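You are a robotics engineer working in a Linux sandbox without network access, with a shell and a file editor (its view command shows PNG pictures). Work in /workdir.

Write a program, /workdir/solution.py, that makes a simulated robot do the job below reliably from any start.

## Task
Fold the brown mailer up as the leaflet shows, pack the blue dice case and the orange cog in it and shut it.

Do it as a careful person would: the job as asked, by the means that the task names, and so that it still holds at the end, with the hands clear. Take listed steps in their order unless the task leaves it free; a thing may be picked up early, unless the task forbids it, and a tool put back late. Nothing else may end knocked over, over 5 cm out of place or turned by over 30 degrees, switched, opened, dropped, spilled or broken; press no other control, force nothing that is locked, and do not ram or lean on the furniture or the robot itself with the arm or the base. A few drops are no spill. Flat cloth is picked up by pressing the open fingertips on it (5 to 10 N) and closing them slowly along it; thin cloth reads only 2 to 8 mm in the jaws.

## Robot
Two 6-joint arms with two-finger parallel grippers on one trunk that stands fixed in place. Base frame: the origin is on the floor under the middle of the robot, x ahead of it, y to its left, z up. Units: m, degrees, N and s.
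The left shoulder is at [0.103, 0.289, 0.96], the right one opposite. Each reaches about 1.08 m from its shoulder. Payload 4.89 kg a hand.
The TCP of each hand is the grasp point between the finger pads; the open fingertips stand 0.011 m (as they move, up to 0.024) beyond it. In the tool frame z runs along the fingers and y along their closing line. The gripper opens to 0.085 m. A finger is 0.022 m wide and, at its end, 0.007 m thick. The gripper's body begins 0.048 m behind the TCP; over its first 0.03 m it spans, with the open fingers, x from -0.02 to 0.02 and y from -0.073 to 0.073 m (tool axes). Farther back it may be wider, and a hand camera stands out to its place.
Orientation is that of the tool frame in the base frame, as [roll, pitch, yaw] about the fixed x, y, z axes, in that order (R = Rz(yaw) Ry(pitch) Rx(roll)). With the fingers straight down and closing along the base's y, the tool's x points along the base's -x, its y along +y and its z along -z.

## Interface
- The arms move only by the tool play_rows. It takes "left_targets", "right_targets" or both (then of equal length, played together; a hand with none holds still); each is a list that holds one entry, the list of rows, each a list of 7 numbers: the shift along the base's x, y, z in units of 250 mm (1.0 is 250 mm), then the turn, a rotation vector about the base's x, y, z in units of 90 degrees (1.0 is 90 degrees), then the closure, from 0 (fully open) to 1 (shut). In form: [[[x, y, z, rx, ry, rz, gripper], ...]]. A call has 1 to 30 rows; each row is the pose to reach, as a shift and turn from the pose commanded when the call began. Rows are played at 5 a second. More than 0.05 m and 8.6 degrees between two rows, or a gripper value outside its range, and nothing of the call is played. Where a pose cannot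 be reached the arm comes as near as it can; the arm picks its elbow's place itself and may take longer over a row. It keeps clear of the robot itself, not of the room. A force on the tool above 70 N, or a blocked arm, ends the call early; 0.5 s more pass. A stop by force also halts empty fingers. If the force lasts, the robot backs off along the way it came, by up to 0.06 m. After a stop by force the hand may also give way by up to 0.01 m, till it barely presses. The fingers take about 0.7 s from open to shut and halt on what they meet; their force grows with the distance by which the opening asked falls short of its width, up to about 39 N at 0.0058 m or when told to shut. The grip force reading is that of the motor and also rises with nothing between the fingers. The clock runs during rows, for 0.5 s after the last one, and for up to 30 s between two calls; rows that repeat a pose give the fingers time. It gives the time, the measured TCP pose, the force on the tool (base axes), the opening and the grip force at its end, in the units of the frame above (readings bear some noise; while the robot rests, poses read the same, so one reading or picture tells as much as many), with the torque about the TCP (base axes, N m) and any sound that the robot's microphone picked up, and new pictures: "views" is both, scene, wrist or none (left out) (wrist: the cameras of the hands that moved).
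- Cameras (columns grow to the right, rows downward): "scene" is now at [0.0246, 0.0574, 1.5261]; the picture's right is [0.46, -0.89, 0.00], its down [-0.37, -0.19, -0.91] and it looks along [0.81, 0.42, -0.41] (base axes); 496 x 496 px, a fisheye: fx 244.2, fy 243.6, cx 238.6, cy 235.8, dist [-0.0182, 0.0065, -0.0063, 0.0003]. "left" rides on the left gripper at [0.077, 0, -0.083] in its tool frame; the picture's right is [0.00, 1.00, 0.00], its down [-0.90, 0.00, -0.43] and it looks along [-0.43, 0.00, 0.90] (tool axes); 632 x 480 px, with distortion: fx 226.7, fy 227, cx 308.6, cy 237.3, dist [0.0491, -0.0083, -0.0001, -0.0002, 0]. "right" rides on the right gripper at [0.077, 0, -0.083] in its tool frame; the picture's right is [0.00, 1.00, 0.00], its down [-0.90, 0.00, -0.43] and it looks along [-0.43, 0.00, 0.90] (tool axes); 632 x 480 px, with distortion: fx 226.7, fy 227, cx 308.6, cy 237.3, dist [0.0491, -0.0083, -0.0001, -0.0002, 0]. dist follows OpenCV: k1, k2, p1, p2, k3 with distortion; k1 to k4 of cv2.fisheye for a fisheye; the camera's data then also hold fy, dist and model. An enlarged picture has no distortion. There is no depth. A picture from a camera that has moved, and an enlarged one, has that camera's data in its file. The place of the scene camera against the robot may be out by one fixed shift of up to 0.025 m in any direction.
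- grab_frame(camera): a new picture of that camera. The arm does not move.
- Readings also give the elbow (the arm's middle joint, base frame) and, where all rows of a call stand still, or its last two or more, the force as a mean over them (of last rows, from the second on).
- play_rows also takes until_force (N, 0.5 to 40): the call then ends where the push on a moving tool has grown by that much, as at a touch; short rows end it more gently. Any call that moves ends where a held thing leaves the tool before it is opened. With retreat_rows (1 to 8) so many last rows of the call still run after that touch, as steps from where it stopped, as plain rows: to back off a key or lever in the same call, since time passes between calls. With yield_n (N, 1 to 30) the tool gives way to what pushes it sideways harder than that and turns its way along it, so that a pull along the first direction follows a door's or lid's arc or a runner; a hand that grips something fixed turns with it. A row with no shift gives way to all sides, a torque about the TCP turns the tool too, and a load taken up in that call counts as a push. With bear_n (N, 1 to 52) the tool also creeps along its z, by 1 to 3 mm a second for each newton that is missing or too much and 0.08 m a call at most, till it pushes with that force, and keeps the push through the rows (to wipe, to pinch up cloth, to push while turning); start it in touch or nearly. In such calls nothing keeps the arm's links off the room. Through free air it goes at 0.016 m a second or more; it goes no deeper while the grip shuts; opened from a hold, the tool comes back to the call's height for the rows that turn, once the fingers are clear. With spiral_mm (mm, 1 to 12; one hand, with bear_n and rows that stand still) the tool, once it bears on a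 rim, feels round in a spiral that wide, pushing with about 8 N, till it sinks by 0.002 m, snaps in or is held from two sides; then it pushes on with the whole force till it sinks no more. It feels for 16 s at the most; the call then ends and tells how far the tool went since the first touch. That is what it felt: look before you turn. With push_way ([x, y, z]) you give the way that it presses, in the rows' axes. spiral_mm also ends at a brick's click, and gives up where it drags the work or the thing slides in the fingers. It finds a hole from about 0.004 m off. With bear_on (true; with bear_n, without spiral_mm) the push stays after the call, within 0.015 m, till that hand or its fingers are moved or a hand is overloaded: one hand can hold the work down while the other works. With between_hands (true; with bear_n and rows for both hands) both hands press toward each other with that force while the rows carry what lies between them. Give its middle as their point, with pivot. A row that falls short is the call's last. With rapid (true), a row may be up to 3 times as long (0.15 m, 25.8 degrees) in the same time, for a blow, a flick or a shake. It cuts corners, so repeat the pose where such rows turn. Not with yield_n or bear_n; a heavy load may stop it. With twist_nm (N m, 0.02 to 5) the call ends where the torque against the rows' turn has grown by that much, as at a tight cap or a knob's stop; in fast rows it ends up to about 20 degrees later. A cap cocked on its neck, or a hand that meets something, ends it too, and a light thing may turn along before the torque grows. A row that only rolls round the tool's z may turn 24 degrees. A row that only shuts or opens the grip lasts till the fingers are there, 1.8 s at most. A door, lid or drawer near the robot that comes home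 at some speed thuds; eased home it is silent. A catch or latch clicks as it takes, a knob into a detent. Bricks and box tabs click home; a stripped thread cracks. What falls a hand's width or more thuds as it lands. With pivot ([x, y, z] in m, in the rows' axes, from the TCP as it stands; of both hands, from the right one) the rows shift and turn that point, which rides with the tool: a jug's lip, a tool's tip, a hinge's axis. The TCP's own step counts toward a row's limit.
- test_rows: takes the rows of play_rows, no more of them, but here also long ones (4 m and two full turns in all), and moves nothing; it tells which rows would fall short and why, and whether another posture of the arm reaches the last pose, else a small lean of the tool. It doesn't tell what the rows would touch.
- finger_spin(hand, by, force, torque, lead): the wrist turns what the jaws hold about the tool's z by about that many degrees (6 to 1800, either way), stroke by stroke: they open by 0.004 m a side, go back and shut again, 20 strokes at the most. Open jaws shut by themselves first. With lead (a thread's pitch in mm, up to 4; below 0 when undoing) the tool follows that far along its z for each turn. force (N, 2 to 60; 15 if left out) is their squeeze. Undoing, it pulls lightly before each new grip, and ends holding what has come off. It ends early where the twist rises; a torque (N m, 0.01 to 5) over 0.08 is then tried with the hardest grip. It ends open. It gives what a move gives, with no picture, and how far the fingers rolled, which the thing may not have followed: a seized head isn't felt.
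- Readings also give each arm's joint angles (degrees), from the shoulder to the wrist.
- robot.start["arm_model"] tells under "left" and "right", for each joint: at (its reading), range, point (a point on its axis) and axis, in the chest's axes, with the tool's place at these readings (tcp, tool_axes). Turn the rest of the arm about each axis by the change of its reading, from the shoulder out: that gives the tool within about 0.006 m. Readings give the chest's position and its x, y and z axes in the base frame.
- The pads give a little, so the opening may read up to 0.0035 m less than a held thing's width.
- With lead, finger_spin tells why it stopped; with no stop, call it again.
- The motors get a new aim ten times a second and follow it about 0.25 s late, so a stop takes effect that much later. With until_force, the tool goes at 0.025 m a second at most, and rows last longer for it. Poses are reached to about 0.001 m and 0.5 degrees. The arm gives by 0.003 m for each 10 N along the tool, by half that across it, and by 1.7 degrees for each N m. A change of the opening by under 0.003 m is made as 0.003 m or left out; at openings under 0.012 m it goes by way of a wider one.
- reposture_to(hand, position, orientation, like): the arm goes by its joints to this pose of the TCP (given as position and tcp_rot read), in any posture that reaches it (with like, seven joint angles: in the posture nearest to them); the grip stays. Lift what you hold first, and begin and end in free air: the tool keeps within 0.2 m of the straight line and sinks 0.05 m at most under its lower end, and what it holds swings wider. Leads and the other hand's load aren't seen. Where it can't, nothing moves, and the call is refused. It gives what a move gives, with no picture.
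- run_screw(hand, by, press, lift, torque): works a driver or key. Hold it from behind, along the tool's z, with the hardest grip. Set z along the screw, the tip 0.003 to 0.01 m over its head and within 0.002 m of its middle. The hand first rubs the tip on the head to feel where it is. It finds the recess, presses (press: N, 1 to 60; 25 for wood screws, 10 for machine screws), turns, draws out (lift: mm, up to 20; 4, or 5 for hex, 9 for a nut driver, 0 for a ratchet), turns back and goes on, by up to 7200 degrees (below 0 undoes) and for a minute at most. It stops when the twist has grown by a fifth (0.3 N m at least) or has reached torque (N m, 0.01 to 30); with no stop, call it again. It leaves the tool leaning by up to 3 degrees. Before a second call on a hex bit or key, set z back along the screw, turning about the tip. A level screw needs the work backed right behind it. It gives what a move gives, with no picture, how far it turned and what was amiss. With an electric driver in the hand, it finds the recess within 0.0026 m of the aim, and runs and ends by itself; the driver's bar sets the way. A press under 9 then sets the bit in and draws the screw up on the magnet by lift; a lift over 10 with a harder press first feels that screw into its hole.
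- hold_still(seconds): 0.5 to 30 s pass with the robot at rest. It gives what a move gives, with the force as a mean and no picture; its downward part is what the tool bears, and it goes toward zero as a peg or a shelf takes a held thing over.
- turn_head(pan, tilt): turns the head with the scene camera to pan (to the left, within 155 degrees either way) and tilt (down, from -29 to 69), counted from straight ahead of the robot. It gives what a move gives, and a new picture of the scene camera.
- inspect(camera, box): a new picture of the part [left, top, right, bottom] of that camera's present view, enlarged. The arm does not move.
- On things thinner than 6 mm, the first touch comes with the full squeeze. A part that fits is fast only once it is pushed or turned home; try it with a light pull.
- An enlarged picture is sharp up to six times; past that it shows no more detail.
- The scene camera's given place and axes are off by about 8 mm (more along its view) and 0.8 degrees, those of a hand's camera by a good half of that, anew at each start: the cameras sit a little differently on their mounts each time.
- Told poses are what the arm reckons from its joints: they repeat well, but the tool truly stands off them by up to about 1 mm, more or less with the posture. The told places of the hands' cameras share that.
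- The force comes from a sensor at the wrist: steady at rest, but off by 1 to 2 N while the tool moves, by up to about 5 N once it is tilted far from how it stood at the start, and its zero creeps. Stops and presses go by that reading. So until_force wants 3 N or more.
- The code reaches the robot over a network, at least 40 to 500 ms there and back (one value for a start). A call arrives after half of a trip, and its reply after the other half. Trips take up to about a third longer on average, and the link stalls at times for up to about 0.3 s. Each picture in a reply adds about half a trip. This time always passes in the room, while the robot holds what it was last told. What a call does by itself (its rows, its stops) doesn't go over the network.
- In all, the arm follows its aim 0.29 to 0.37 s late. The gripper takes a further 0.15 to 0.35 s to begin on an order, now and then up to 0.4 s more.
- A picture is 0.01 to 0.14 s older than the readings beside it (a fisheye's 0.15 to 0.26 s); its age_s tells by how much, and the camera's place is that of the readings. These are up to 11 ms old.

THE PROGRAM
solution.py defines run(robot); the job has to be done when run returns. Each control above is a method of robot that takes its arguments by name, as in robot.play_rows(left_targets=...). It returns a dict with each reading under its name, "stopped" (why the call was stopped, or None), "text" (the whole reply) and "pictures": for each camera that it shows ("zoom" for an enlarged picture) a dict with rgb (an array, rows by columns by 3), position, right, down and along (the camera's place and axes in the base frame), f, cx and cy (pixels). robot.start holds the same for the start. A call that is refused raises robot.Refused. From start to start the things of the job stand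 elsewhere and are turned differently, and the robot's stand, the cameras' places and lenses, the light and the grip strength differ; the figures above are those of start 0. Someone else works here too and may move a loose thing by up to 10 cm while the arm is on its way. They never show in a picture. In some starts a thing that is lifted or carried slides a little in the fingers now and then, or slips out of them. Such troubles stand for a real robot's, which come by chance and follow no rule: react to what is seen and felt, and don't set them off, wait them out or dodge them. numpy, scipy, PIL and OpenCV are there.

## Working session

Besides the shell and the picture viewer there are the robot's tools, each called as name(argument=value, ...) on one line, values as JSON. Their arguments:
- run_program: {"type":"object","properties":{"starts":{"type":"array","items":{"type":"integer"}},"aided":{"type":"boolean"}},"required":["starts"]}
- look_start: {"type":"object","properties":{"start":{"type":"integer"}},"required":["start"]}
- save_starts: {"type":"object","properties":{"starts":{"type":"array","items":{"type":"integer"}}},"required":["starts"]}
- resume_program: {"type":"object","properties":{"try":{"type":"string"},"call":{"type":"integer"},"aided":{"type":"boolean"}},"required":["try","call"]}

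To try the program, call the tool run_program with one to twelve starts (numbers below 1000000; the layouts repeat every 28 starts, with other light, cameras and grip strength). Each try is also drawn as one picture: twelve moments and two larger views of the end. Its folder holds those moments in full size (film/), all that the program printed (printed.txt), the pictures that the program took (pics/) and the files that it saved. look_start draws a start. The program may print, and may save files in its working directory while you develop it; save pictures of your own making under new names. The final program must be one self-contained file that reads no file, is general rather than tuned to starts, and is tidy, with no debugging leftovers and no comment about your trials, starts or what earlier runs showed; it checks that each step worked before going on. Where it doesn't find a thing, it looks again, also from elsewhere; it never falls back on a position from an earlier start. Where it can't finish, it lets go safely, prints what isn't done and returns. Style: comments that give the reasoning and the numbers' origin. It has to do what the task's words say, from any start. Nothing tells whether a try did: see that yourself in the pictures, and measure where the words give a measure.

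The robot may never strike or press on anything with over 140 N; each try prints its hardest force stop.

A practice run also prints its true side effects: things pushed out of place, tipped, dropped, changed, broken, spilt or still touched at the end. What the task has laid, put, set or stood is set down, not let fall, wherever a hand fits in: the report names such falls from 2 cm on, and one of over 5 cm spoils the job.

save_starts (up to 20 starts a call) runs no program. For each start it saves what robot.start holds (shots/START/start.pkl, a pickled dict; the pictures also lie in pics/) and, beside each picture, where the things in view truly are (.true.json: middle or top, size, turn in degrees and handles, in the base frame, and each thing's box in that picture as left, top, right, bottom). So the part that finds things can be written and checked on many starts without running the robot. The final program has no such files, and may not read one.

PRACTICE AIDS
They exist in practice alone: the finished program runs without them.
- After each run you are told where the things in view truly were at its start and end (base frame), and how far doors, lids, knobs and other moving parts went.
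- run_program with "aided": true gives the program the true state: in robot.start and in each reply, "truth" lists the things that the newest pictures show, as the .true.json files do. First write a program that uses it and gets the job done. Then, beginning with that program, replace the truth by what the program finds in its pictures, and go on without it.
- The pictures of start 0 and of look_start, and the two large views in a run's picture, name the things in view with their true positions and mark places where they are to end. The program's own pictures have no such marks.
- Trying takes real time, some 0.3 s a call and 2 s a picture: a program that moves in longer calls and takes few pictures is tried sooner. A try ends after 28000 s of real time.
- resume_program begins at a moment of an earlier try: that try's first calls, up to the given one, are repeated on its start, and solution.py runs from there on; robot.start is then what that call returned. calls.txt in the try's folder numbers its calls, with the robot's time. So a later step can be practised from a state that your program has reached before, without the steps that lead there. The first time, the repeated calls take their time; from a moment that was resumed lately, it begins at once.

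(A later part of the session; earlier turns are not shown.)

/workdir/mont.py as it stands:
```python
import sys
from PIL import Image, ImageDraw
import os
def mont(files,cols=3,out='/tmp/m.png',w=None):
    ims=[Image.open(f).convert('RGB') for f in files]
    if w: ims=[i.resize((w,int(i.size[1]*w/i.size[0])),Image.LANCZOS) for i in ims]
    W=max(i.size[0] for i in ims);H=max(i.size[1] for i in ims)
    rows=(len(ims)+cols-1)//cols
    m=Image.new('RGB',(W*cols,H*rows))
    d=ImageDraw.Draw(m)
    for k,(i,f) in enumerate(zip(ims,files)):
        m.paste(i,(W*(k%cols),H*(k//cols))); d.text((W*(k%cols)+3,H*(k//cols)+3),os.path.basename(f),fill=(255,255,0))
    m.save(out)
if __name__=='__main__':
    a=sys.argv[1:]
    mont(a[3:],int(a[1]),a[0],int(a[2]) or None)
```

run_program(starts=[112,113,114,115,116,117,118,119,120,121,122,123], aided=false)

```text
start 112: the program ran to its end; ended at 664 s after 296 calls; force stops 0; side effects: none; picture: runs/050_start112/film.png
truly, at the start (base frame, m): brown mailer middle [0.766, 0.132, 0.741], turned 18.0 degrees; blue dice case middle [0.874, -0.245, 0.749], turned -152.0 degrees; brown mailer inside top [0.765, 0.136, 0.743], turned 18.0 degrees; orange cog middle [0.847, 0.447, 0.748], turned 31.0 degrees; brown mailer tuck flap middle [0.69, 0.37, 0.741], turned to -0.0 degrees (shut 90.0, open 0.0); brown mailer left lid wing middle [0.614, 0.262, 0.741], turned to 0.0 degrees (shut 90.0, open 0.0); brown mailer lid middle [0.715, 0.293, 0.741], turned to -0.0 degrees (shut 90.0, open 0.0); brown mailer right lid wing middle [0.815, 0.326, 0.741], turned to 0.0 degrees (shut 90.0, open 0.0); brown mailer back wall middle [0.74, 0.214, 0.741], turned to -0.0 degrees (shut 90.0, open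 0.0); brown mailer left back ear middle [0.632, 0.178, 0.741], turned to 0.0 degrees (shut 90.0, open 0.0)
truly, at the end (base frame, m): brown mailer middle [0.678, 0.005, 0.741], turned -90.0 degrees; blue dice case middle [0.679, -0.041, 0.752], turned 180.0 degrees; brown mailer inside top [0.682, 0.005, 0.743], turned -90.0 degrees; orange cog middle [0.675, 0.023, 0.751], turned 31.0 degrees
truly, parts that move: brown mailer tuck flap turns from 90 (shut) to 0 (open) degrees: -0 at the start, -0 to 109.6 on the way, 88.1 at the end; brown mailer left lid wing turns from 90 (shut) to 0 (open) degrees: 0 at the start, 0 to 161.8 on the way, 92 at the end; brown mailer lid turns from 90 (shut) to 0 (open) degrees: -0 at the start, -2.1 to 91.5 on the way, 91.5 at the end; brown mailer right lid wing turns from 90 (shut) to 0 (open) degrees: 0 at the start, 0 to 160.4 on the way, 92.6 at the end; brown mailer back wall turns from 90 (shut) to 0 (open) degrees: -0 at the start, -0.3 to 162.4 on the way, 91 at the end; brown mailer left back ear turns from 90 (shut) to 0 (open) degrees: 0 at the start, -77.9 to 163.4 on the way, 89.5 at the end; brown mailer left outer wall turns from 90 (shut) to 0 (open) degrees: -0 at the start, -0.1 to 90.4 on the way, 89.6 at the end; brown mailer left front ear turns from 90 (shut) to 0 (open) degrees: -0 at the start, -74.3 to 160.7 on the way, 89.5 at the end
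The mailer is folded, packed and shut.

start 113: the program ran to its end; ended at 746 s after 325 calls; force stops 0; side effects: none; picture: runs/050_start113/film.png
truly, at the start (base frame, m): brown mailer middle [0.577, 0.014, 0.741], turned 133.0 degrees; blue dice case middle [0.752, -0.289, 0.749], turned 148.0 degrees; brown mailer inside top [0.574, 0.012, 0.743], turned 133.0 degrees; orange cog middle [0.555, 0.327, 0.748], turned 54.0 degrees; brown mailer right front ear middle [0.561, 0.155, 0.741], turned to -0.0 degrees (shut 90.0, open 0.0); brown mailer right inner wall middle [0.445, 0.157, 0.741], turned to 0.0 degrees (shut 90.0, open 0.0); brown mailer right wall top middle [0.468, 0.132, 0.741], turned to 0.0 degrees (shut 90.0, open 0.0); brown mailer right outer wall middle [0.492, 0.106, 0.741], turned to -0.0 degrees (shut 90.0, open 0.0); brown mailer left lid wing middle [0.524, -0.178, 0.741], turned to 0.0 degrees (shut 90.0, open 0.0); brown mailer left back ear middle [0.592, -0.126, 0.741], turned to 0.0 degrees (shut 90.0, open 0.0); brown mailer lid middle [0.453, -0.101, 0.741], turned to -0.0 degrees (shut 90.0, open 0.0); brown mailer back wall middle [0.514, -0.044, 0.741], turned to -0.0 degrees (shut 90.0, open 0.0); brown mailer tuck flap middle [0.394, -0.155, 0.741], turned to -0.0 degrees (shut 90.0, open 0.0); brown mailer right back ear middle [0.438, 0.041, 0.741], turned to 0.0 degrees (shut 90.0, open 0.0); brown mailer front wall middle [0.639, 0.072, 0.741], turned to 0.0 degrees (shut 90.0, open 0.0); brown mailer left outer wall middle [0.662, -0.077, 0.741], turned to -0.0 degrees (shut 90.0, open 0.0)
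truly, at the end (base frame, m): brown mailer middle [0.476, 0.004, 0.741], turned -90.0 degrees; blue dice case middle [0.478, -0.042, 0.752], turned 180.0 degrees; brown mailer inside top [0.48, 0.004, 0.743], turned -90.0 degrees; orange cog middle [0.472, 0.022, 0.751], turned 56.0 degrees; brown mailer right wall top middle [0.476, -0.086, 0.805], turned to 88.9 degrees (shut 90.0, open 0.0); brown mailer left wall top middle [0.476, 0.094, 0.805], turned to 88.1 degrees (shut 90.0, open 0.0)
truly, parts that move: brown mailer right front ear turns from 90 (shut) to 0 (open) degrees: -0 at the start, -76.4 to 162.1 on the way, 89.5 at the end; brown mailer right inner wall turns from 90 (shut) to 0 (open) degrees: 0 at the start, 0 to 106.7 on the way, 90.4 at the end; brown mailer right wall top turns from 90 (shut) to 0 (open) degrees: 0 at the start, 0 to 99.3 on the way, 88.9 at the end; brown mailer right outer wall turns from 90 (shut) to 0 (open) degrees: -0 at the start, -0 to 90.4 on the way, 89.6 at the end; brown mailer left lid wing turns from 90 (shut) to 0 (open) degrees: 0 at the start, 0 to 161.8 on the way, 91.9 at the end; brown mailer left back ear turns from 90 (shut) to 0 (open) degrees: 0 at the start, -78 to 165.1 on the way, 89.5 at the end; brown mailer lid turns from 90 (shut) to 0 (open) degrees: -0 at the start, -2 to 91.4 on the way, 91.3 at the end; brown mailer back wall turns from 90 (shut) to 0 (open) degrees: -0 at the start, -0.4 to 162.4 on the way, 91.1 at the end
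The mailer is folded, packed and shut.

start 114: the program ran to its end; ended at 762 s after 307 calls; force stops 0; side effects: none; picture: runs/050_start114/film.png
truly, at the start (base frame, m): brown mailer middle [0.762, 0.048, 0.741], turned -66.0 degrees; blue dice case middle [0.656, -0.337, 0.749], turned 164.0 degrees; brown mailer inside top [0.765, 0.05, 0.743], turned -66.0 degrees; orange cog middle [0.821, 0.31, 0.748], turned 134.0 degrees; brown mailer left inner wall middle [0.684, 0.226, 0.741], turned to 0.0 degrees (shut 90.0, open 0.0); brown mailer right front ear middle [0.73, -0.09, 0.741], turned to -0.0 degrees (shut 90.0, open 0.0); brown mailer left wall top middle [0.698, 0.195, 0.741], turned to 0.0 degrees (shut 90.0, open 0.0); brown mailer left outer wall middle [0.711, 0.163, 0.741], turned to -0.0 degrees (shut 90.0, open 0.0); brown mailer front wall middle [0.683, 0.014, 0.741], turned to 0.0 degrees (shut 90.0, open 0.0); brown mailer left front ear middle [0.639, 0.119, 0.741], turned to -0.0 degrees (shut 90.0, open 0.0); brown mailer left back ear middle [0.793, 0.186, 0.741], turned to 0.0 degrees (shut 90.0, open 0.0); brown mailer right outer wall middle [0.812, -0.066, 0.741], turned to -0.0 degrees (shut 90.0, open 0.0); brown mailer right wall top middle [0.826, -0.098, 0.741], turned to 0.0 degrees (shut 90.0, open 0.0); brown mailer right inner wall middle [0.839, -0.13, 0.741], turned to 0.0 degrees (shut 90.0, open 0.0); brown mailer left lid wing middle [0.875, 0.213, 0.741], turned to 0.0 degrees (shut 90.0, open 0.0)
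truly, at the end (base frame, m): brown mailer middle [0.628, 0.006, 0.741], turned -89.0 degrees; blue dice case middle [0.63, -0.044, 0.752], turned -179.0 degrees; brown mailer inside top [0.632, 0.006, 0.743], turned -89.0 degrees; orange cog middle [0.627, 0.023, 0.751], turned 136.0 degrees
truly, parts that move: brown mailer left inner wall turns from 90 (shut) to 0 (open) degrees: 0 at the start, 0 to 102.5 on the way, 89.7 at the end; brown mailer right front ear turns from 90 (shut) to 0 (open) degrees: -0 at the start, -74.6 to 161 on the way, 89.5 at the end; brown mailer left wall top turns from 90 (shut) to 0 (open) degrees: 0 at the start, -0.5 to 99.1 on the way, 89.7 at the end; brown mailer left outer wall turns from 90 (shut) to 0 (open) degrees: -0 at the start, -0 to 90.4 on the way, 89.6 at the end; brown mailer front wall turns from 90 (shut) to 0 (open) degrees: 0 at the start, -3.1 to 161.6 on the way, 89.3 at the end; brown mailer left front ear turns from 90 (shut) to 0 (open) degrees: -0 at the start, -74.6 to 162.1 on the way, 89.5 at the end; brown mailer left back ear turns from 90 (shut) to 0 (open) degrees: 0 at the start, -77.7 to 164.4 on the way, 89.5 at the end; brown mailer right outer wall turns from 90 (shut) to 0 (open) degrees: -0 at the start, -0 to 90.4 on the way, 89.6 at the end
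The mailer is folded, packed and shut.

start 115: the program ran to its end; ended at 686 s after 296 calls; force stops 0; side effects: none; picture: runs/050_start115/film.png
truly, at the start (base frame, m): brown mailer middle [0.655, 0.06, 0.741], turned -91.0 degrees; blue dice case middle [0.777, -0.14, 0.749], turned -140.0 degrees; brown mailer inside top [0.659, 0.06, 0.743], turned -91.0 degrees; orange cog middle [0.719, 0.383, 0.748], turned -38.0 degrees; brown mailer left inner wall middle [0.658, 0.254, 0.741], turned to 0.0 degrees (shut 90.0, open 0.0); brown mailer left wall top middle [0.657, 0.22, 0.741], turned to 0.0 degrees (shut 90.0, open 0.0); brown mailer left front ear middle [0.572, 0.175, 0.741], turned to -0.0 degrees (shut 90.0, open 0.0); brown mailer left outer wall middle [0.657, 0.185, 0.741], turned to -0.0 degrees (shut 90.0, open 0.0); brown mailer right inner wall middle [0.651, -0.134, 0.741], turned to 0.0 degrees (shut 90.0, open 0.0); brown mailer right wall top middle [0.652, -0.099, 0.741], turned to 0.0 degrees (shut 90.0, open 0.0); brown mailer right outer wall middle [0.653, -0.065, 0.741], turned to -0.0 degrees (shut 90.0, open 0.0); brown mailer left back ear middle [0.741, 0.173, 0.741], turned to 0.0 degrees (shut 90.0, open 0.0); brown mailer right front ear middle [0.569, -0.052, 0.741], turned to -0.0 degrees (shut 90.0, open 0.0); brown mailer right back ear middle [0.737, -0.055, 0.741], turned to 0.0 degrees (shut 90.0, open 0.0); brown mailer front wall middle [0.569, 0.062, 0.741], turned to 0.0 degrees (shut 90.0, open 0.0); brown mailer left lid wing middle [0.826, 0.163, 0.741], turned to 0.0 degrees (shut 90.0, open 0.0)
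truly, at the end (base frame, m): brown mailer middle [0.576, 0.004, 0.741], turned -90.0 degrees; blue dice case middle [0.579, -0.045, 0.752], turned -180.0 degrees; brown mailer inside top [0.58, 0.004, 0.743], turned -90.0 degrees; orange cog middle [0.576, 0.021, 0.751], turned -38.0 degrees
truly, parts that move: brown mailer left inner wall turns from 90 (shut) to 0 (open) degrees: 0 at the start, 0 to 100.7 on the way, 86 at the end; brown mailer left wall top turns from 90 (shut) to 0 (open) degrees: 0 at the start, -0.5 to 98.9 on the way, 93.3 at the end; brown mailer left front ear turns from 90 (shut) to 0 (open) degrees: -0 at the start, -74.2 to 162.4 on the way, 89.5 at the end; brown mailer left outer wall turns from 90 (shut) to 0 (open) degrees: -0 at the start, -0.1 to 90.4 on the way, 89.6 at the end; brown mailer right inner wall turns from 90 (shut) to 0 (open) degrees: 0 at the start, 0 to 100.6 on the way, 92.3 at the end; brown mailer right wall top turns from 90 (shut) to 0 (open) degrees: 0 at the start, 0 to 99.2 on the way, 87 at the end; brown mailer right outer wall turns from 90 (shut) to 0 (open) degrees: -0 at the start, -0 to 90.4 on the way, 89.6 at the end; brown mailer left back ear turns from 90 (shut) to 0 (open) degrees: 0 at the start, -77.8 to 164.7 on the way, 89.5 at the end
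The mailer is folded, packed and shut.

start 116: the program ran to its end; ended at 746 s after 297 calls; force stops 0; side effects: none; picture: runs/050_start116/film.png
truly, at the start (base frame, m): brown mailer middle [0.725, 0.109, 0.741], turned -133.0 degrees; blue dice case middle [0.862, -0.203, 0.749], turned -153.0 degrees; brown mailer inside top [0.728, 0.106, 0.743], turned -133.0 degrees; orange cog middle [0.654, 0.321, 0.748], turned -144.0 degrees; brown mailer right lid wing middle [0.778, -0.084, 0.741], turned to 0.0 degrees (shut 90.0, open 0.0); brown mailer left front ear middle [0.741, 0.249, 0.741], turned to -0.0 degrees (shut 90.0, open 0.0); brown mailer right back ear middle [0.71, -0.032, 0.741], turned to 0.0 degrees (shut 90.0, open 0.0); brown mailer right inner wall middle [0.593, -0.034, 0.741], turned to 0.0 degrees (shut 90.0, open 0.0); brown mailer right wall top middle [0.617, -0.008, 0.741], turned to 0.0 degrees (shut 90.0, open 0.0); brown mailer left wall top middle [0.834, 0.226, 0.741], turned to 0.0 degrees (shut 90.0, open 0.0); brown mailer front wall middle [0.663, 0.167, 0.741], turned to 0.0 degrees (shut 90.0, open 0.0); brown mailer left outer wall middle [0.81, 0.2, 0.741], turned to -0.0 degrees (shut 90.0, open 0.0); brown mailer left inner wall middle [0.857, 0.251, 0.741], turned to 0.0 degrees (shut 90.0, open 0.0); brown mailer right outer wall middle [0.64, 0.017, 0.741], turned to -0.0 degrees (shut 90.0, open 0.0); brown mailer lid middle [0.849, -0.006, 0.741], turned to -0.0 degrees (shut 90.0, open 0.0); brown mailer tuck flap middle [0.908, -0.061, 0.741], turned to -0.0 degrees (shut 90.0, open 0.0)
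truly, at the end (base frame, m): brown mailer middle [0.626, 0.004, 0.741], turned -90.0 degrees; blue dice case middle [0.626, -0.043, 0.752], turned -180.0 degrees; brown mailer inside top [0.63, 0.004, 0.743], turned -90.0 degrees; orange cog middle [0.625, 0.021, 0.751], turned -149.0 degrees
truly, parts that move: brown mailer right lid wing turns from 90 (shut) to 0 (open) degrees: 0 at the start, 0 to 159.2 on the way, 91.1 at the end; brown mailer left front ear turns from 90 (shut) to 0 (open) degrees: -0 at the start, -74 to 163.3 on the way, 89.5 at the end; brown mailer right back ear turns from 90 (shut) to 0 (open) degrees: 0 at the start, -77.4 to 165.1 on the way, 89.5 at the end; brown mailer right inner wall turns from 90 (shut) to 0 (open) degrees: 0 at the start, 0 to 100.2 on the way, 93.2 at the end; brown mailer right wall top turns from 90 (shut) to 0 (open) degrees: 0 at the start, 0 to 99.1 on the way, 86.2 at the end; brown mailer left wall top turns from 90 (shut) to 0 (open) degrees: 0 at the start, -0.5 to 99.1 on the way, 91.4 at the end; brown mailer front wall turns from 90 (shut) to 0 (open) degrees: 0 at the start, -3 to 161.5 on the way, 89.4 at the end; brown mailer left outer wall turns from 90 (shut) to 0 (open) degrees: -0 at the start, -0 to 90.4 on the way, 89.6 at the end
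The mailer is folded, packed and shut.

start 117: the program ran to its end; ended at 703 s after 296 calls; force stops 0; side effects: none; picture: runs/050_start117/film.png
truly, at the start (base frame, m): brown mailer middle [0.642, -0.033, 0.741], turned -90.0 degrees; blue dice case middle [0.807, -0.295, 0.749], turned -178.0 degrees; brown mailer inside top [0.646, -0.033, 0.743], turned -90.0 degrees; orange cog middle [0.825, 0.233, 0.748], turned 151.0 degrees; brown mailer right inner wall middle [0.641, -0.227, 0.741], turned to 0.0 degrees (shut 90.0, open 0.0); brown mailer right wall top middle [0.641, -0.193, 0.741], turned to 0.0 degrees (shut 90.0, open 0.0); brown mailer right outer wall middle [0.641, -0.158, 0.741], turned to -0.0 degrees (shut 90.0, open 0.0); brown mailer right back ear middle [0.726, -0.147, 0.741], turned to 0.0 degrees (shut 90.0, open 0.0); brown mailer right front ear middle [0.557, -0.146, 0.741], turned to -0.0 degrees (shut 90.0, open 0.0); brown mailer left inner wall middle [0.642, 0.161, 0.741], turned to 0.0 degrees (shut 90.0, open 0.0); brown mailer left front ear middle [0.558, 0.081, 0.741], turned to -0.0 degrees (shut 90.0, open 0.0); brown mailer left wall top middle [0.642, 0.127, 0.741], turned to 0.0 degrees (shut 90.0, open 0.0); brown mailer left outer wall middle [0.642, 0.092, 0.741], turned to -0.0 degrees (shut 90.0, open 0.0); brown mailer right lid wing middle [0.811, -0.138, 0.741], turned to 0.0 degrees (shut 90.0, open 0.0); brown mailer left back ear middle [0.726, 0.081, 0.741], turned to 0.0 degrees (shut 90.0, open 0.0); brown mailer back wall middle [0.727, -0.033, 0.741], turned to -0.0 degrees (shut 90.0, open 0.0)
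truly, at the end (base frame, m): brown mailer middle [0.576, 0.006, 0.741], turned -90.0 degrees; blue dice case middle [0.579, -0.042, 0.752], turned -179.0 degrees; brown mailer inside top [0.58, 0.006, 0.743], turned -90.0 degrees; orange cog middle [0.574, 0.022, 0.751], turned 152.0 degrees
truly, parts that move: brown mailer right inner wall turns from 90 (shut) to 0 (open) degrees: 0 at the start, 0 to 110.2 on the way, 93.5 at the end; brown mailer right wall top turns from 90 (shut) to 0 (open) degrees: 0 at the start, 0 to 98.4 on the way, 85.9 at the end; brown mailer right outer wall turns from 90 (shut) to 0 (open) degrees: -0 at the start, -0 to 90.4 on the way, 89.6 at the end; brown mailer right back ear turns from 90 (shut) to 0 (open) degrees: 0 at the start, -78.1 to 165.1 on the way, 89.5 at the end; brown mailer right front ear turns from 90 (shut) to 0 (open) degrees: -0 at the start, -74.1 to 161.3 on the way, 89.5 at the end; brown mailer left inner wall turns from 90 (shut) to 0 (open) degrees: 0 at the start, 0 to 105.8 on the way, 86.1 at the end; brown mailer left front ear turns from 90 (shut) to 0 (open) degrees: -0 at the start, -74.1 to 161.8 on the way, 89.5 at the end; brown mailer left wall top turns from 90 (shut) to 0 (open) degrees: 0 at the start, -0.5 to 98.8 on the way, 93.2 at the end
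The mailer is folded, packed and shut.

start 118: the program ran to its end; ended at 725 s after 323 calls; force stops 0; side effects: none; picture: runs/050_start118/film.png
truly, at the start (base frame, m): brown mailer middle [0.734, 0.109, 0.741], turned 150.0 degrees; blue dice case middle [0.646, -0.351, 0.749], turned -5.0 degrees; brown mailer inside top [0.732, 0.106, 0.743], turned 150.0 degrees; orange cog middle [0.588, 0.334, 0.748], turned -167.0 degrees; brown mailer right front ear middle [0.679, 0.24, 0.741], turned to -0.0 degrees (shut 90.0, open 0.0); brown mailer right inner wall middle [0.567, 0.208, 0.741], turned to 0.0 degrees (shut 90.0, open 0.0); brown mailer right wall top middle [0.596, 0.191, 0.741], turned to 0.0 degrees (shut 90.0, open 0.0); brown mailer right outer wall middle [0.626, 0.173, 0.741], turned to -0.0 degrees (shut 90.0, open 0.0); brown mailer front wall middle [0.777, 0.183, 0.741], turned to 0.0 degrees (shut 90.0, open 0.0); brown mailer tuck flap middle [0.607, -0.106, 0.741], turned to -0.0 degrees (shut 90.0, open 0.0); brown mailer right back ear middle [0.593, 0.095, 0.741], turned to 0.0 degrees (shut 90.0, open 0.0); brown mailer left lid wing middle [0.739, -0.09, 0.741], turned to 0.0 degrees (shut 90.0, open 0.0); brown mailer lid middle [0.648, -0.037, 0.741], turned to -0.0 degrees (shut 90.0, open 0.0); brown mailer left back ear middle [0.789, -0.021, 0.741], turned to 0.0 degrees (shut 90.0, open 0.0); brown mailer back wall middle [0.69, 0.036, 0.741], turned to -0.0 degrees (shut 90.0, open 0.0); brown mailer right lid wing middle [0.557, 0.017, 0.741], turned to 0.0 degrees (shut 90.0, open 0.0)
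truly, at the end (base frame, m): brown mailer middle [0.577, 0.007, 0.741], turned -90.0 degrees; blue dice case middle [0.579, -0.041, 0.752], turned -1.0 degrees; brown mailer inside top [0.581, 0.007, 0.743], turned -90.0 degrees; orange cog middle [0.575, 0.023, 0.751], turned -168.0 degrees
truly, parts that move: brown mailer right front ear turns from 90 (shut) to 0 (open) degrees: -0 at the start, -74.7 to 161 on the way, 89.5 at the end; brown mailer right inner wall turns from 90 (shut) to 0 (open) degrees: 0 at the start, 0 to 100.5 on the way, 90.9 at the end; brown mailer right wall top turns from 90 (shut) to 0 (open) degrees: 0 at the start, 0 to 99.3 on the way, 88.5 at the end; brown mailer right outer wall turns from 90 (shut) to 0 (open) degrees: -0 at the start, -0 to 90.4 on the way, 89.6 at the end; brown mailer front wall turns from 90 (shut) to 0 (open) degrees: 0 at the start, -2.9 to 161.7 on the way, 89.3 at the end; brown mailer tuck flap turns from 90 (shut) to 0 (open) degrees: -0 at the start, -0 to 115.2 on the way, 88.1 at the end; brown mailer right back ear turns from 90 (shut) to 0 (open) degrees: 0 at the start, -78.1 to 165.1 on the way, 89.5 at the end; brown mailer left lid wing turns from 90 (shut) to 0 (open) degrees: 0 at the start, 0 to 159.9 on the way, 91.4 at the end
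The mailer is folded, packed and shut.

start 119: the program ran to its end; ended at 885 s after 373 calls; force stops 0; side effects: none; picture: runs/050_start119/film.png
truly, at the start (base frame, m): brown mailer middle [0.659, -0.002, 0.741], turned 109.0 degrees; blue dice case middle [0.62, -0.31, 0.749], turned 22.0 degrees; brown mailer inside top [0.655, -0.003, 0.743], turned 109.0 degrees; orange cog middle [0.66, 0.316, 0.748], turned -74.0 degrees; brown mailer left lid wing middle [0.532, -0.157, 0.741], turned to 0.0 degrees (shut 90.0, open 0.0); brown mailer left back ear middle [0.616, -0.137, 0.741], turned to 0.0 degrees (shut 90.0, open 0.0); brown mailer lid middle [0.499, -0.057, 0.741], turned to -0.0 degrees (shut 90.0, open 0.0); brown mailer right inner wall middle [0.596, 0.182, 0.741], turned to 0.0 degrees (shut 90.0, open 0.0); brown mailer tuck flap middle [0.423, -0.083, 0.741], turned to -0.0 degrees (shut 90.0, open 0.0); brown mailer back wall middle [0.578, -0.03, 0.741], turned to -0.0 degrees (shut 90.0, open 0.0); brown mailer right wall top middle [0.607, 0.149, 0.741], turned to 0.0 degrees (shut 90.0, open 0.0); brown mailer left outer wall middle [0.699, -0.12, 0.741], turned to -0.0 degrees (shut 90.0, open 0.0); brown mailer left wall top middle [0.711, -0.153, 0.741], turned to 0.0 degrees (shut 90.0, open 0.0); brown mailer left inner wall middle [0.722, -0.186, 0.741], turned to 0.0 degrees (shut 90.0, open 0.0); brown mailer right front ear middle [0.702, 0.133, 0.741], turned to -0.0 degrees (shut 90.0, open 0.0); brown mailer right outer wall middle [0.618, 0.116, 0.741], turned to -0.0 degrees (shut 90.0, open 0.0)
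truly, at the end (base frame, m): brown mailer middle [0.527, 0.003, 0.741], turned -90.0 degrees; blue dice case middle [0.531, -0.045, 0.752], turned 0.0 degrees; brown mailer inside top [0.531, 0.003, 0.743], turned -90.0 degrees; orange cog middle [0.528, 0.02, 0.751], turned -79.0 degrees; brown mailer right wall top middle [0.528, -0.088, 0.805], turned to 86.4 degrees (shut 90.0, open 0.0); brown mailer left wall top middle [0.527, 0.093, 0.805], turned to 87.9 degrees (shut 90.0, open 0.0)
truly, parts that move: brown mailer left lid wing turns from 90 (shut) to 0 (open) degrees: 0 at the start, 0 to 157.8 on the way, 89.1 at the end; brown mailer left back ear turns from 90 (shut) to 0 (open) degrees: 0 at the start, -76.4 to 163.5 on the way, 89.5 at the end; brown mailer lid turns from 90 (shut) to 0 (open) degrees: -0 at the start, -2 to 91.4 on the way, 91.4 at the end; brown mailer right inner wall turns from 90 (shut) to 0 (open) degrees: 0 at the start, 0 to 100 on the way, 93 at the end; brown mailer tuck flap turns from 90 (shut) to 0 (open) degrees: -0 at the start, -0 to 115.3 on the way, 88.2 at the end; brown mailer back wall turns from 90 (shut) to 0 (open) degrees: -0 at the start, -0.2 to 162 on the way, 91.1 at the end; brown mailer right wall top turns from 90 (shut) to 0 (open) degrees: 0 at the start, 0 to 98.3 on the way, 86.4 at the end; brown mailer left outer wall turns from 90 (shut) to 0 (open) degrees: -0 at the start, -0 to 90.4 on the way, 89.6 at the end
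The mailer is folded, packed and shut.

start 120: the program ran to its end; ended at 759 s after 326 calls; force stops 0; side effects: none; picture: runs/050_start120/film.png
truly, at the start (base frame, m): brown mailer middle [0.636, -0.125, 0.741], turned -43.0 degrees; blue dice case middle [0.671, -0.386, 0.749], turned 44.0 degrees; brown mailer inside top [0.638, -0.123, 0.743], turned -43.0 degrees; orange cog middle [0.555, 0.118, 0.748], turned 120.0 degrees; brown mailer left back ear middle [0.61, 0.014, 0.741], turned to 0.0 degrees (shut 90.0, open 0.0); brown mailer left inner wall middle [0.494, 0.007, 0.741], turned to 0.0 degrees (shut 90.0, open 0.0); brown mailer left wall top middle [0.519, -0.016, 0.741], turned to 0.0 degrees (shut 90.0, open 0.0); brown mailer left lid wing middle [0.675, 0.07, 0.741], turned to 0.0 degrees (shut 90.0, open 0.0); brown mailer left outer wall middle [0.544, -0.04, 0.741], turned to -0.0 degrees (shut 90.0, open 0.0); brown mailer left front ear middle [0.495, -0.109, 0.741], turned to -0.0 degrees (shut 90.0, open 0.0); brown mailer back wall middle [0.694, -0.063, 0.741], turned to -0.0 degrees (shut 90.0, open 0.0); brown mailer lid middle [0.751, -0.002, 0.741], turned to -0.0 degrees (shut 90.0, open 0.0); brown mailer right front ear middle [0.661, -0.265, 0.741], turned to -0.0 degrees (shut 90.0, open 0.0); brown mailer right inner wall middle [0.777, -0.258, 0.741], turned to 0.0 degrees (shut 90.0, open 0.0); brown mailer right wall top middle [0.752, -0.235, 0.741], turned to 0.0 degrees (shut 90.0, open 0.0); brown mailer tuck flap middle [0.806, 0.057, 0.741], turned to -0.0 degrees (shut 90.0, open 0.0)
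truly, at the end (base frame, m): brown mailer middle [0.477, 0.003, 0.741], turned -90.0 degrees; blue dice case middle [0.48, -0.044, 0.752], turned -1.0 degrees; brown mailer inside top [0.481, 0.003, 0.743], turned -90.0 degrees; orange cog middle [0.48, 0.02, 0.751], turned 117.0 degrees; brown mailer right wall top middle [0.476, -0.087, 0.805], turned to 89.2 degrees (shut 90.0, open 0.0); brown mailer left wall top middle [0.477, 0.094, 0.804], turned to 93.2 degrees (shut 90.0, open 0.0)
truly, parts that move: brown mailer left back ear turns from 90 (shut) to 0 (open) degrees: 0 at the start, -77.8 to 164.6 on the way, 89.5 at the end; brown mailer left inner wall turns from 90 (shut) to 0 (open) degrees: 0 at the start, 0 to 100.6 on the way, 86.1 at the end; brown mailer left wall top turns from 90 (shut) to 0 (open) degrees: 0 at the start, -0.5 to 99 on the way, 93.2 at the end; brown mailer left lid wing turns from 90 (shut) to 0 (open) degrees: 0 at the start, 0 to 160.5 on the way, 91.2 at the end; brown mailer left outer wall turns from 90 (shut) to 0 (open) degrees: -0 at the start, -0 to 90.4 on the way, 89.6 at the end; brown mailer left front ear turns from 90 (shut) to 0 (open) degrees: -0 at the start, -75.3 to 161.7 on the way, 89.5 at the end; brown mailer back wall turns from 90 (shut) to 0 (open) degrees: -0 at the start, -0.3 to 162.3 on the way, 91.1 at the end; brown mailer lid turns from 90 (shut) to 0 (open) degrees: -0 at the start, -2.1 to 91.4 on the way, 91.4 at the end
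The mailer is folded, packed and shut.

start 121: the program ran to its end; ended at 682 s after 321 calls; force stops 0; side effects: none; picture: runs/050_start121/film.png
truly, at the start (base frame, m): brown mailer middle [0.639, -0.051, 0.741], turned -43.0 degrees; blue dice case middle [0.605, -0.276, 0.749], turned 72.0 degrees; brown mailer inside top [0.641, -0.048, 0.743], turned -43.0 degrees; orange cog middle [0.556, 0.278, 0.748], turned -46.0 degrees; brown mailer right front ear middle [0.665, -0.19, 0.741], turned to -0.0 degrees (shut 90.0, open 0.0); brown mailer front wall middle [0.581, -0.113, 0.741], turned to 0.0 degrees (shut 90.0, open 0.0); brown mailer right outer wall middle [0.73, -0.136, 0.741], turned to -0.0 degrees (shut 90.0, open 0.0); brown mailer right wall top middle [0.756, -0.159, 0.741], turned to 0.0 degrees (shut 90.0, open 0.0); brown mailer right inner wall middle [0.781, -0.183, 0.741], turned to 0.0 degrees (shut 90.0, open 0.0); brown mailer left lid wing middle [0.676, 0.145, 0.741], turned to 0.0 degrees (shut 90.0, open 0.0); brown mailer left back ear middle [0.612, 0.088, 0.741], turned to 0.0 degrees (shut 90.0, open 0.0); brown mailer left inner wall middle [0.496, 0.081, 0.741], turned to 0.0 degrees (shut 90.0, open 0.0); brown mailer left wall top middle [0.521, 0.058, 0.741], turned to 0.0 degrees (shut 90.0, open 0.0); brown mailer left outer wall middle [0.547, 0.034, 0.741], turned to -0.0 degrees (shut 90.0, open 0.0); brown mailer right back ear middle [0.779, -0.066, 0.741], turned to 0.0 degrees (shut 90.0, open 0.0); brown mailer left front ear middle [0.498, -0.036, 0.741], turned to -0.0 degrees (shut 90.0, open 0.0)
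truly, at the end (base frame, m): brown mailer middle [0.527, 0.005, 0.741], turned -90.0 degrees; blue dice case middle [0.528, -0.042, 0.752], turned 0.0 degrees; brown mailer inside top [0.531, 0.005, 0.743], turned -90.0 degrees; orange cog middle [0.527, 0.022, 0.751], turned -45.0 degrees; brown mailer left wall top middle [0.527, 0.095, 0.805], turned to 86.0 degrees (shut 90.0, open 0.0)
truly, parts that move: brown mailer right front ear turns from 90 (shut) to 0 (open) degrees: -0 at the start, -74.6 to 160.8 on the way, 89.5 at the end; brown mailer front wall turns from 90 (shut) to 0 (open) degrees: 0 at the start, -2.9 to 161.6 on the way, 89.3 at the end; brown mailer right outer wall turns from 90 (shut) to 0 (open) degrees: -0 at the start, -0 to 90.4 on the way, 89.6 at the end; brown mailer right wall top turns from 90 (shut) to 0 (open) degrees: 0 at the start, 0 to 99.2 on the way, 87.7 at the end; brown mailer right inner wall turns from 90 (shut) to 0 (open) degrees: 0 at the start, 0 to 100.3 on the way, 91.7 at the end; brown mailer left lid wing turns from 90 (shut) to 0 (open) degrees: 0 at the start, 0 to 162.1 on the way, 92.7 at the end; brown mailer left back ear turns from 90 (shut) to 0 (open) degrees: 0 at the start, -78 to 164.6 on the way, 89.5 at the end; brown mailer left inner wall turns from 90 (shut) to 0 (open) degrees: 0 at the start, 0 to 100.3 on the way, 93.3 at the end
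The mailer is folded, packed and shut.

start 122: the program ran to its end; ended at 667 s after 313 calls; force stops 0; side effects: none; picture: runs/050_start122/film.png
truly, at the start (base frame, m): brown mailer middle [0.747, 0.004, 0.741], turned 30.0 degrees; blue dice case middle [0.924, -0.231, 0.749], turned -162.0 degrees; brown mailer inside top [0.745, 0.007, 0.743], turned 30.0 degrees; orange cog middle [0.866, 0.291, 0.748], turned 150.0 degrees; brown mailer left inner wall middle [0.578, -0.093, 0.741], turned to 0.0 degrees (shut 90.0, open 0.0); brown mailer left front ear middle [0.69, -0.126, 0.741], turned to -0.0 degrees (shut 90.0, open 0.0); brown mailer left wall top middle [0.608, -0.076, 0.741], turned to -0.0 degrees (shut 90.0, open 0.0); brown mailer tuck flap middle [0.623, 0.22, 0.741], turned to -0.0 degrees (shut 90.0, open 0.0); brown mailer left outer wall middle [0.638, -0.058, 0.741], turned to -0.0 degrees (shut 90.0, open 0.0); brown mailer lid middle [0.663, 0.151, 0.741], turned to -0.0 degrees (shut 90.0, open 0.0); brown mailer left lid wing middle [0.571, 0.099, 0.741], turned to 0.0 degrees (shut 90.0, open 0.0); brown mailer right lid wing middle [0.754, 0.203, 0.741], turned to 0.0 degrees (shut 90.0, open 0.0); brown mailer left back ear middle [0.606, 0.02, 0.741], turned to 0.0 degrees (shut 90.0, open 0.0); brown mailer front wall middle [0.789, -0.07, 0.741], turned to 0.0 degrees (shut 90.0, open 0.0); brown mailer back wall middle [0.704, 0.078, 0.741], turned to -0.0 degrees (shut 90.0, open 0.0); brown mailer right back ear middle [0.804, 0.133, 0.741], turned to 0.0 degrees (shut 90.0, open 0.0)
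truly, at the end (base frame, m): brown mailer middle [0.678, 0.006, 0.742], turned -90.0 degrees; blue dice case middle [0.681, -0.042, 0.752], turned -180.0 degrees; brown mailer inside top [0.682, 0.006, 0.743], turned -90.0 degrees; orange cog middle [0.677, 0.022, 0.752], turned 151.0 degrees
truly, parts that move: brown mailer left inner wall turns from 90 (shut) to 0 (open) degrees: 0 at the start, 0 to 104.3 on the way, 85.5 at the end; brown mailer left front ear turns from 90 (shut) to 0 (open) degrees: -0 at the start, -74 to 160.5 on the way, 89.5 at the end; brown mailer left wall top turns from 90 (shut) to 0 (open) degrees: -0 at the start, -0.7 to 94.9 on the way, 94.9 at the end; brown mailer tuck flap turns from 90 (shut) to 0 (open) degrees: -0 at the start, -0 to 114.9 on the way, 88.1 at the end; brown mailer left outer wall turns from 90 (shut) to 0 (open) degrees: -0 at the start, -0.1 to 90.4 on the way, 89.6 at the end; brown mailer lid turns from 90 (shut) to 0 (open) degrees: -0 at the start, -2.1 to 91.5 on the way, 91.4 at the end; brown mailer left lid wing turns from 90 (shut) to 0 (open) degrees: 0 at the start, 0 to 161 on the way, 90.5 at the end; brown mailer right lid wing turns from 90 (shut) to 0 (open) degrees: 0 at the start, 0 to 162.7 on the way, 92.8 at the end
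The mailer is folded, packed and shut.

start 123: the program ran to its end; ended at 686 s after 322 calls; force stops 0; side effects: none; picture: runs/050_start123/film.png
truly, at the start (base frame, m): brown mailer middle [0.64, -0.056, 0.741], turned -10.0 degrees; blue dice case middle [0.593, -0.494, 0.749], turned -147.0 degrees; brown mailer inside top [0.64, -0.052, 0.743], turned -10.0 degrees; orange cog middle [0.808, 0.212, 0.748], turned 53.0 degrees; brown mailer left lid wing middle [0.566, 0.13, 0.741], turned to 0.0 degrees (shut 90.0, open 0.0); brown mailer left back ear middle [0.542, 0.047, 0.741], turned to 0.0 degrees (shut 90.0, open 0.0); brown mailer lid middle [0.669, 0.111, 0.741], turned to -0.0 degrees (shut 90.0, open 0.0); brown mailer front wall middle [0.625, -0.14, 0.741], turned to 0.0 degrees (shut 90.0, open 0.0); brown mailer tuck flap middle [0.683, 0.19, 0.741], turned to -0.0 degrees (shut 90.0, open 0.0); brown mailer back wall middle [0.655, 0.029, 0.741], turned to -0.0 degrees (shut 90.0, open 0.0); brown mailer left front ear middle [0.513, -0.119, 0.741], turned to -0.0 degrees (shut 90.0, open 0.0); brown mailer left outer wall middle [0.517, -0.034, 0.741], turned to -0.0 degrees (shut 90.0, open 0.0); brown mailer left wall top middle [0.482, -0.028, 0.741], turned to 0.0 degrees (shut 90.0, open 0.0); brown mailer left inner wall middle [0.448, -0.022, 0.741], turned to 0.0 degrees (shut 90.0, open 0.0); brown mailer right front ear middle [0.737, -0.158, 0.741], turned to -0.0 degrees (shut 90.0, open 0.0); brown mailer right lid wing middle [0.773, 0.093, 0.741], turned to 0.0 degrees (shut 90.0, open 0.0)
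truly, at the end (base frame, m): brown mailer middle [0.477, 0.008, 0.741], turned -90.0 degrees; blue dice case middle [0.479, -0.04, 0.752], turned -180.0 degrees; brown mailer inside top [0.481, 0.008, 0.743], turned -90.0 degrees; orange cog middle [0.477, 0.025, 0.751], turned 53.0 degrees; brown mailer left wall top middle [0.477, 0.098, 0.804], turned to 92.5 degrees (shut 90.0, open 0.0); brown mailer right wall top middle [0.478, -0.082, 0.805], turned to 85.9 degrees (shut 90.0, open 0.0)
truly, parts that move: brown mailer left lid wing turns from 90 (shut) to 0 (open) degrees: 0 at the start, 0 to 162.4 on the way, 93.1 at the end; brown mailer left back ear turns from 90 (shut) to 0 (open) degrees: 0 at the start, -77.8 to 165.4 on the way, 89.5 at the end; brown mailer lid turns from 90 (shut) to 0 (open) degrees: -0 at the start, -2 to 91.5 on the way, 91.4 at the end; brown mailer front wall turns from 90 (shut) to 0 (open) degrees: 0 at the start, -2.8 to 161.8 on the way, 89.3 at the end; brown mailer tuck flap turns from 90 (shut) to 0 (open) degrees: -0 at the start, -0 to 116.2 on the way, 88.1 at the end; brown mailer back wall turns from 90 (shut) to 0 (open) degrees: -0 at the start, -0.2 to 162.3 on the way, 91 at the end; brown mailer left front ear turns from 90 (shut) to 0 (open) degrees: -0 at the start, -75.1 to 160.5 on the way, 89.5 at the end; brown mailer left outer wall turns from 90 (shut) to 0 (open) degrees: -0 at the start, -0 to 90.4 on the way, 89.6 at the end
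The mailer is folded, packed and shut.
```

```bash
cd /workdir; grep -c _log solution.py; wc -l solution.py; ls runs | tail -30; ls runs/050_* -d
```

```text
0
1674 solution.py
043_start55
044_start55
045_start50
046_start51
047_start56
048_start100
048_start101
048_start102
048_start103
048_start104
048_start105
048_start106
048_start107
048_start108
048_start109
048_start110
048_start111
049_start106
050_start112
050_start113
050_start114
050_start115
050_start116
050_start117
050_start118
050_start119
050_start120
050_start121
050_start122
050_start123
runs/050_start112
runs/050_start113
runs/050_start114
runs/050_start115
runs/050_start116
runs/050_start117
runs/050_start118
runs/050_start119
runs/050_start120
runs/050_start121
runs/050_start122
runs/050_start123
```

```bash
cd /workdir; fs=""; for d in runs/050_*; do f=$(ls $d/pics/*_right.png | tail -1); fs="$fs $f"; done; echo $fs; python3 mont.py /tmp/m.png 4 320 $fs; for d in runs/050_*; do echo $d; cat $d/printed.txt; done; ls runs/050_start119
```

```text
runs/050_start112/pics/341_right.png runs/050_start113/pics/375_right.png runs/050_start114/pics/355_right.png runs/050_start115/pics/343_right.png runs/050_start116/pics/344_right.png runs/050_start117/pics/343_right.png runs/050_start118/pics/370_right.png runs/050_start119/pics/424_right.png runs/050_start120/pics/375_right.png runs/050_start121/pics/368_right.png runs/050_start122/pics/359_right.png runs/050_start123/pics/369_right.png
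runs/050_start112
The mailer is folded, packed and shut.
runs/050_start113
The mailer is folded, packed and shut.
runs/050_start114
The mailer is folded, packed and shut.
runs/050_start115
The mailer is folded, packed and shut.
runs/050_start116
The mailer is folded, packed and shut.
runs/050_start117
The mailer is folded, packed and shut.
runs/050_start118
The mailer is folded, packed and shut.
runs/050_start119
The mailer is folded, packed and shut.
runs/050_start120
The mailer is folded, packed and shut.
runs/050_start121
The mailer is folded, packed and shut.
runs/050_start122
The mailer is folded, packed and shut.
runs/050_start123
The mailer is folded, packed and shut.
calls.txt
film
film.png
pics
printed.txt
solution.py
```

View /tmp/m.png

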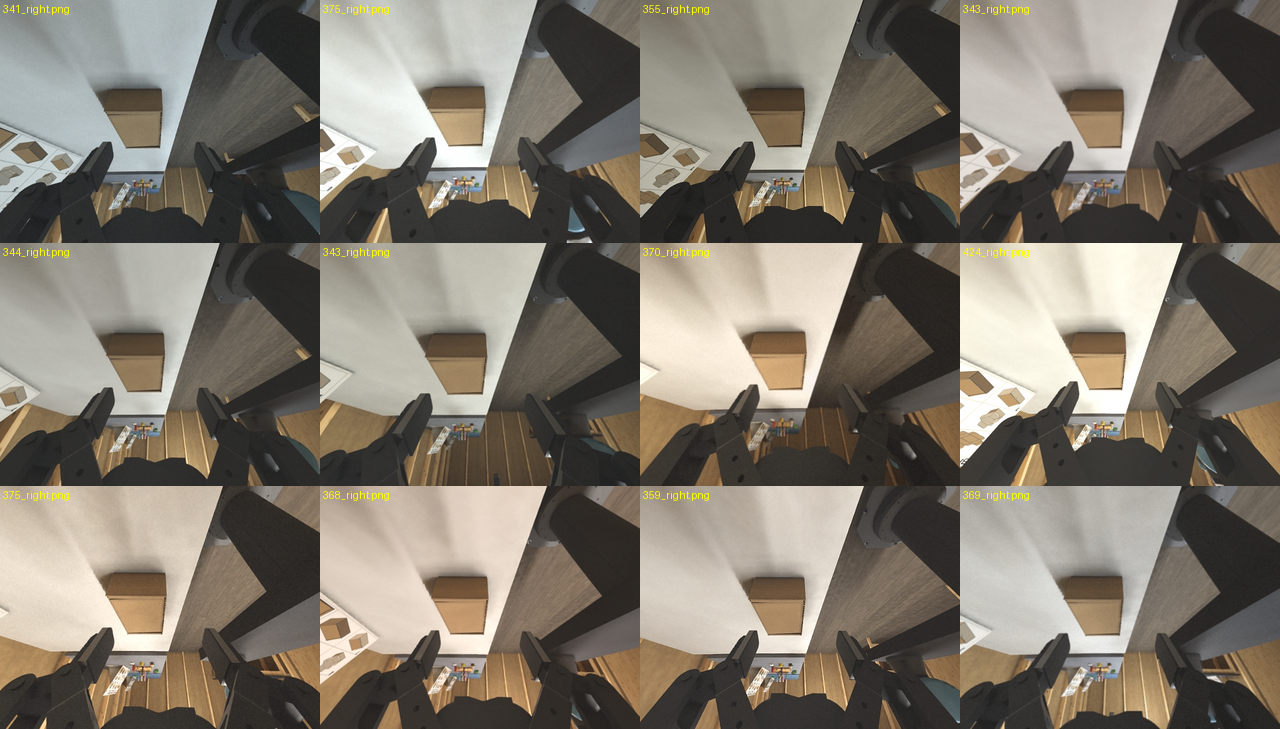

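```bash
cd /workdir; wc -l runs/050_*/calls.txt; head -5 runs/050_start119/calls.txt | cut -c1-300; grep -n "^def \|^class " solution.py | sed -n 1,200p
```

```text
  296 runs/050_start112/calls.txt
  325 runs/050_start113/calls.txt
  307 runs/050_start114/calls.txt
  296 runs/050_start115/calls.txt
  297 runs/050_start116/calls.txt
  296 runs/050_start117/calls.txt
  323 runs/050_start118/calls.txt
  373 runs/050_start119/calls.txt
  326 runs/050_start120/calls.txt
  321 runs/050_start121/calls.txt
  313 runs/050_start122/calls.txt
  322 runs/050_start123/calls.txt
 3795 total
1 1.3 s turn_head
2 4.1 s play_rows
3 4.4 s inspect
4 8.5 s play_rows
5 9.8 s hold_still
53:class Trouble(Exception):
59:def sin(degrees):
63:def cos(degrees):
67:def wrap(angle, period=360):
71:def about(axis, angle):
75:def vec(*values):
79:class Pose:
110:def level(x, y, yaw=0.0, z=0.0):
126:def tip_length(gap):
131:def lean(azimuth=0, angle=0, camera=FRONT):
138:def lean_by(side, outward, back, camera=FRONT):
144:def bulge(turn, direction):
153:class To:
187:def pause(seconds):
192:class Arms:
326:class View:
367:def plane(xs, ys, z):
373:def ratio(colours, one, other):
381:def is_table(colours):
385:def is_card(colours):
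390:def is_blue(colours):
394:def is_orange(colours):
398:class Thing:
410:def edges(line, height, side=1):
424:def both_ends(line, height):
432:def raised_mailer(rolled=()):
443:def silhouette(model, eye):
450:def search_mailer(view, model, guess, reach=140, turns=range(-40, 41, 4)):
477:def edge_offsets(view, pose, points, normals, reach):
493:def fit_mailer(view, model, pose, may_tilt=False):
521:def find_table(view, height):
545:def find_thing(view, thing, frame, xs, ys, base=0.0):
580:class Rig(Arms):
670:def attempts(count, failure):
678:def seen_blank(view, guess):
683:def look_down(rig, hand):
698:def calibrate(rig):
733:def survey(rig):
753:def seek(rig, thing):
772:def grip_pose(rig, thing, pose):
778:def holding(rig, hand, thing):
783:def grip_lean(rig, hand, grip):
792:def pick(rig, thing):
820:def let_go(rig, hand, gap, rise=90):
826:def carry(rig, hand, thing, way):
831:def set_down(rig, hand, place):
836:def clear_space(rig):
874:def turning_spot(rig, angle):
880:def notch_tips(rig, slant, swing):
897:def slide_blank(rig, tips, path):
932:def hover(rig, tips):
940:def turn_once(rig):
961:def square_up(rig):
971:def push_to_edge(rig, depth):
990:def wall_point(wall, x, angle, radius, inward=0.0):
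996:def under_lid(angle):
1004:def behind_back_wall(angle, radius, back=0, x=0):
1010:def before_front_wall(angle, x, press=0.0):
1021:def seesaw(rig):
1048:def lift_front_wall(rig, press):
1063:def start_long_walls(rig):
1081:def crease_wall(rig, wall, on_wall):
1101:def set_back_wall(rig, under):
1119:def set_front_wall(rig, lower):
1131:def set_long_walls(rig):
1147:def pinch_front_wall(rig, hand, height=9):
1158:def hold(rig, hand, height=9, move_to=None):
1173:def release(rig, hand):
1182:def fold_ear(rig, hand, wall, first):
1218:def fold_ears(rig):
1243:def under_strip(side, angle, y):
1254:def get_under_strip(rig, hand):
1278:def over_the_top(side, angle):
1290:def roll_strip(rig, hand):
1304:def roll_strip_again(rig, hand):
1318:def lock_strip(rig, hand, tight):
1346:def fold_side(rig, hand):
1364:def fold_sides(rig):
1383:def look_inside(rig, hand, thing):
1400:def give_way(rig, thing):
1411:def lower_into(rig, hand, thing, x):
1436:def put_in(rig, thing, x):
1448:def half_extent(thing, pose):
1456:def stow(rig, hand, thing, pose, side, slack):
1481:def pack(rig):
1497:def fold_wing(rig, hand):
1517:def fold_wings(rig):
1532:def lid_point(lid, radius):
1538:def tuck_point(lid, tuck, radius):
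1544:def hold_end(rig, hand):
1552:def crease_tuck(rig, hand):
1572:def close_lid(rig, hand):
1607:def lid_is_down(rig, hand):
1619:def shut(rig):
1640:def fold(rig):
1650:def withdraw(rig):
1660:def run(robot):
```

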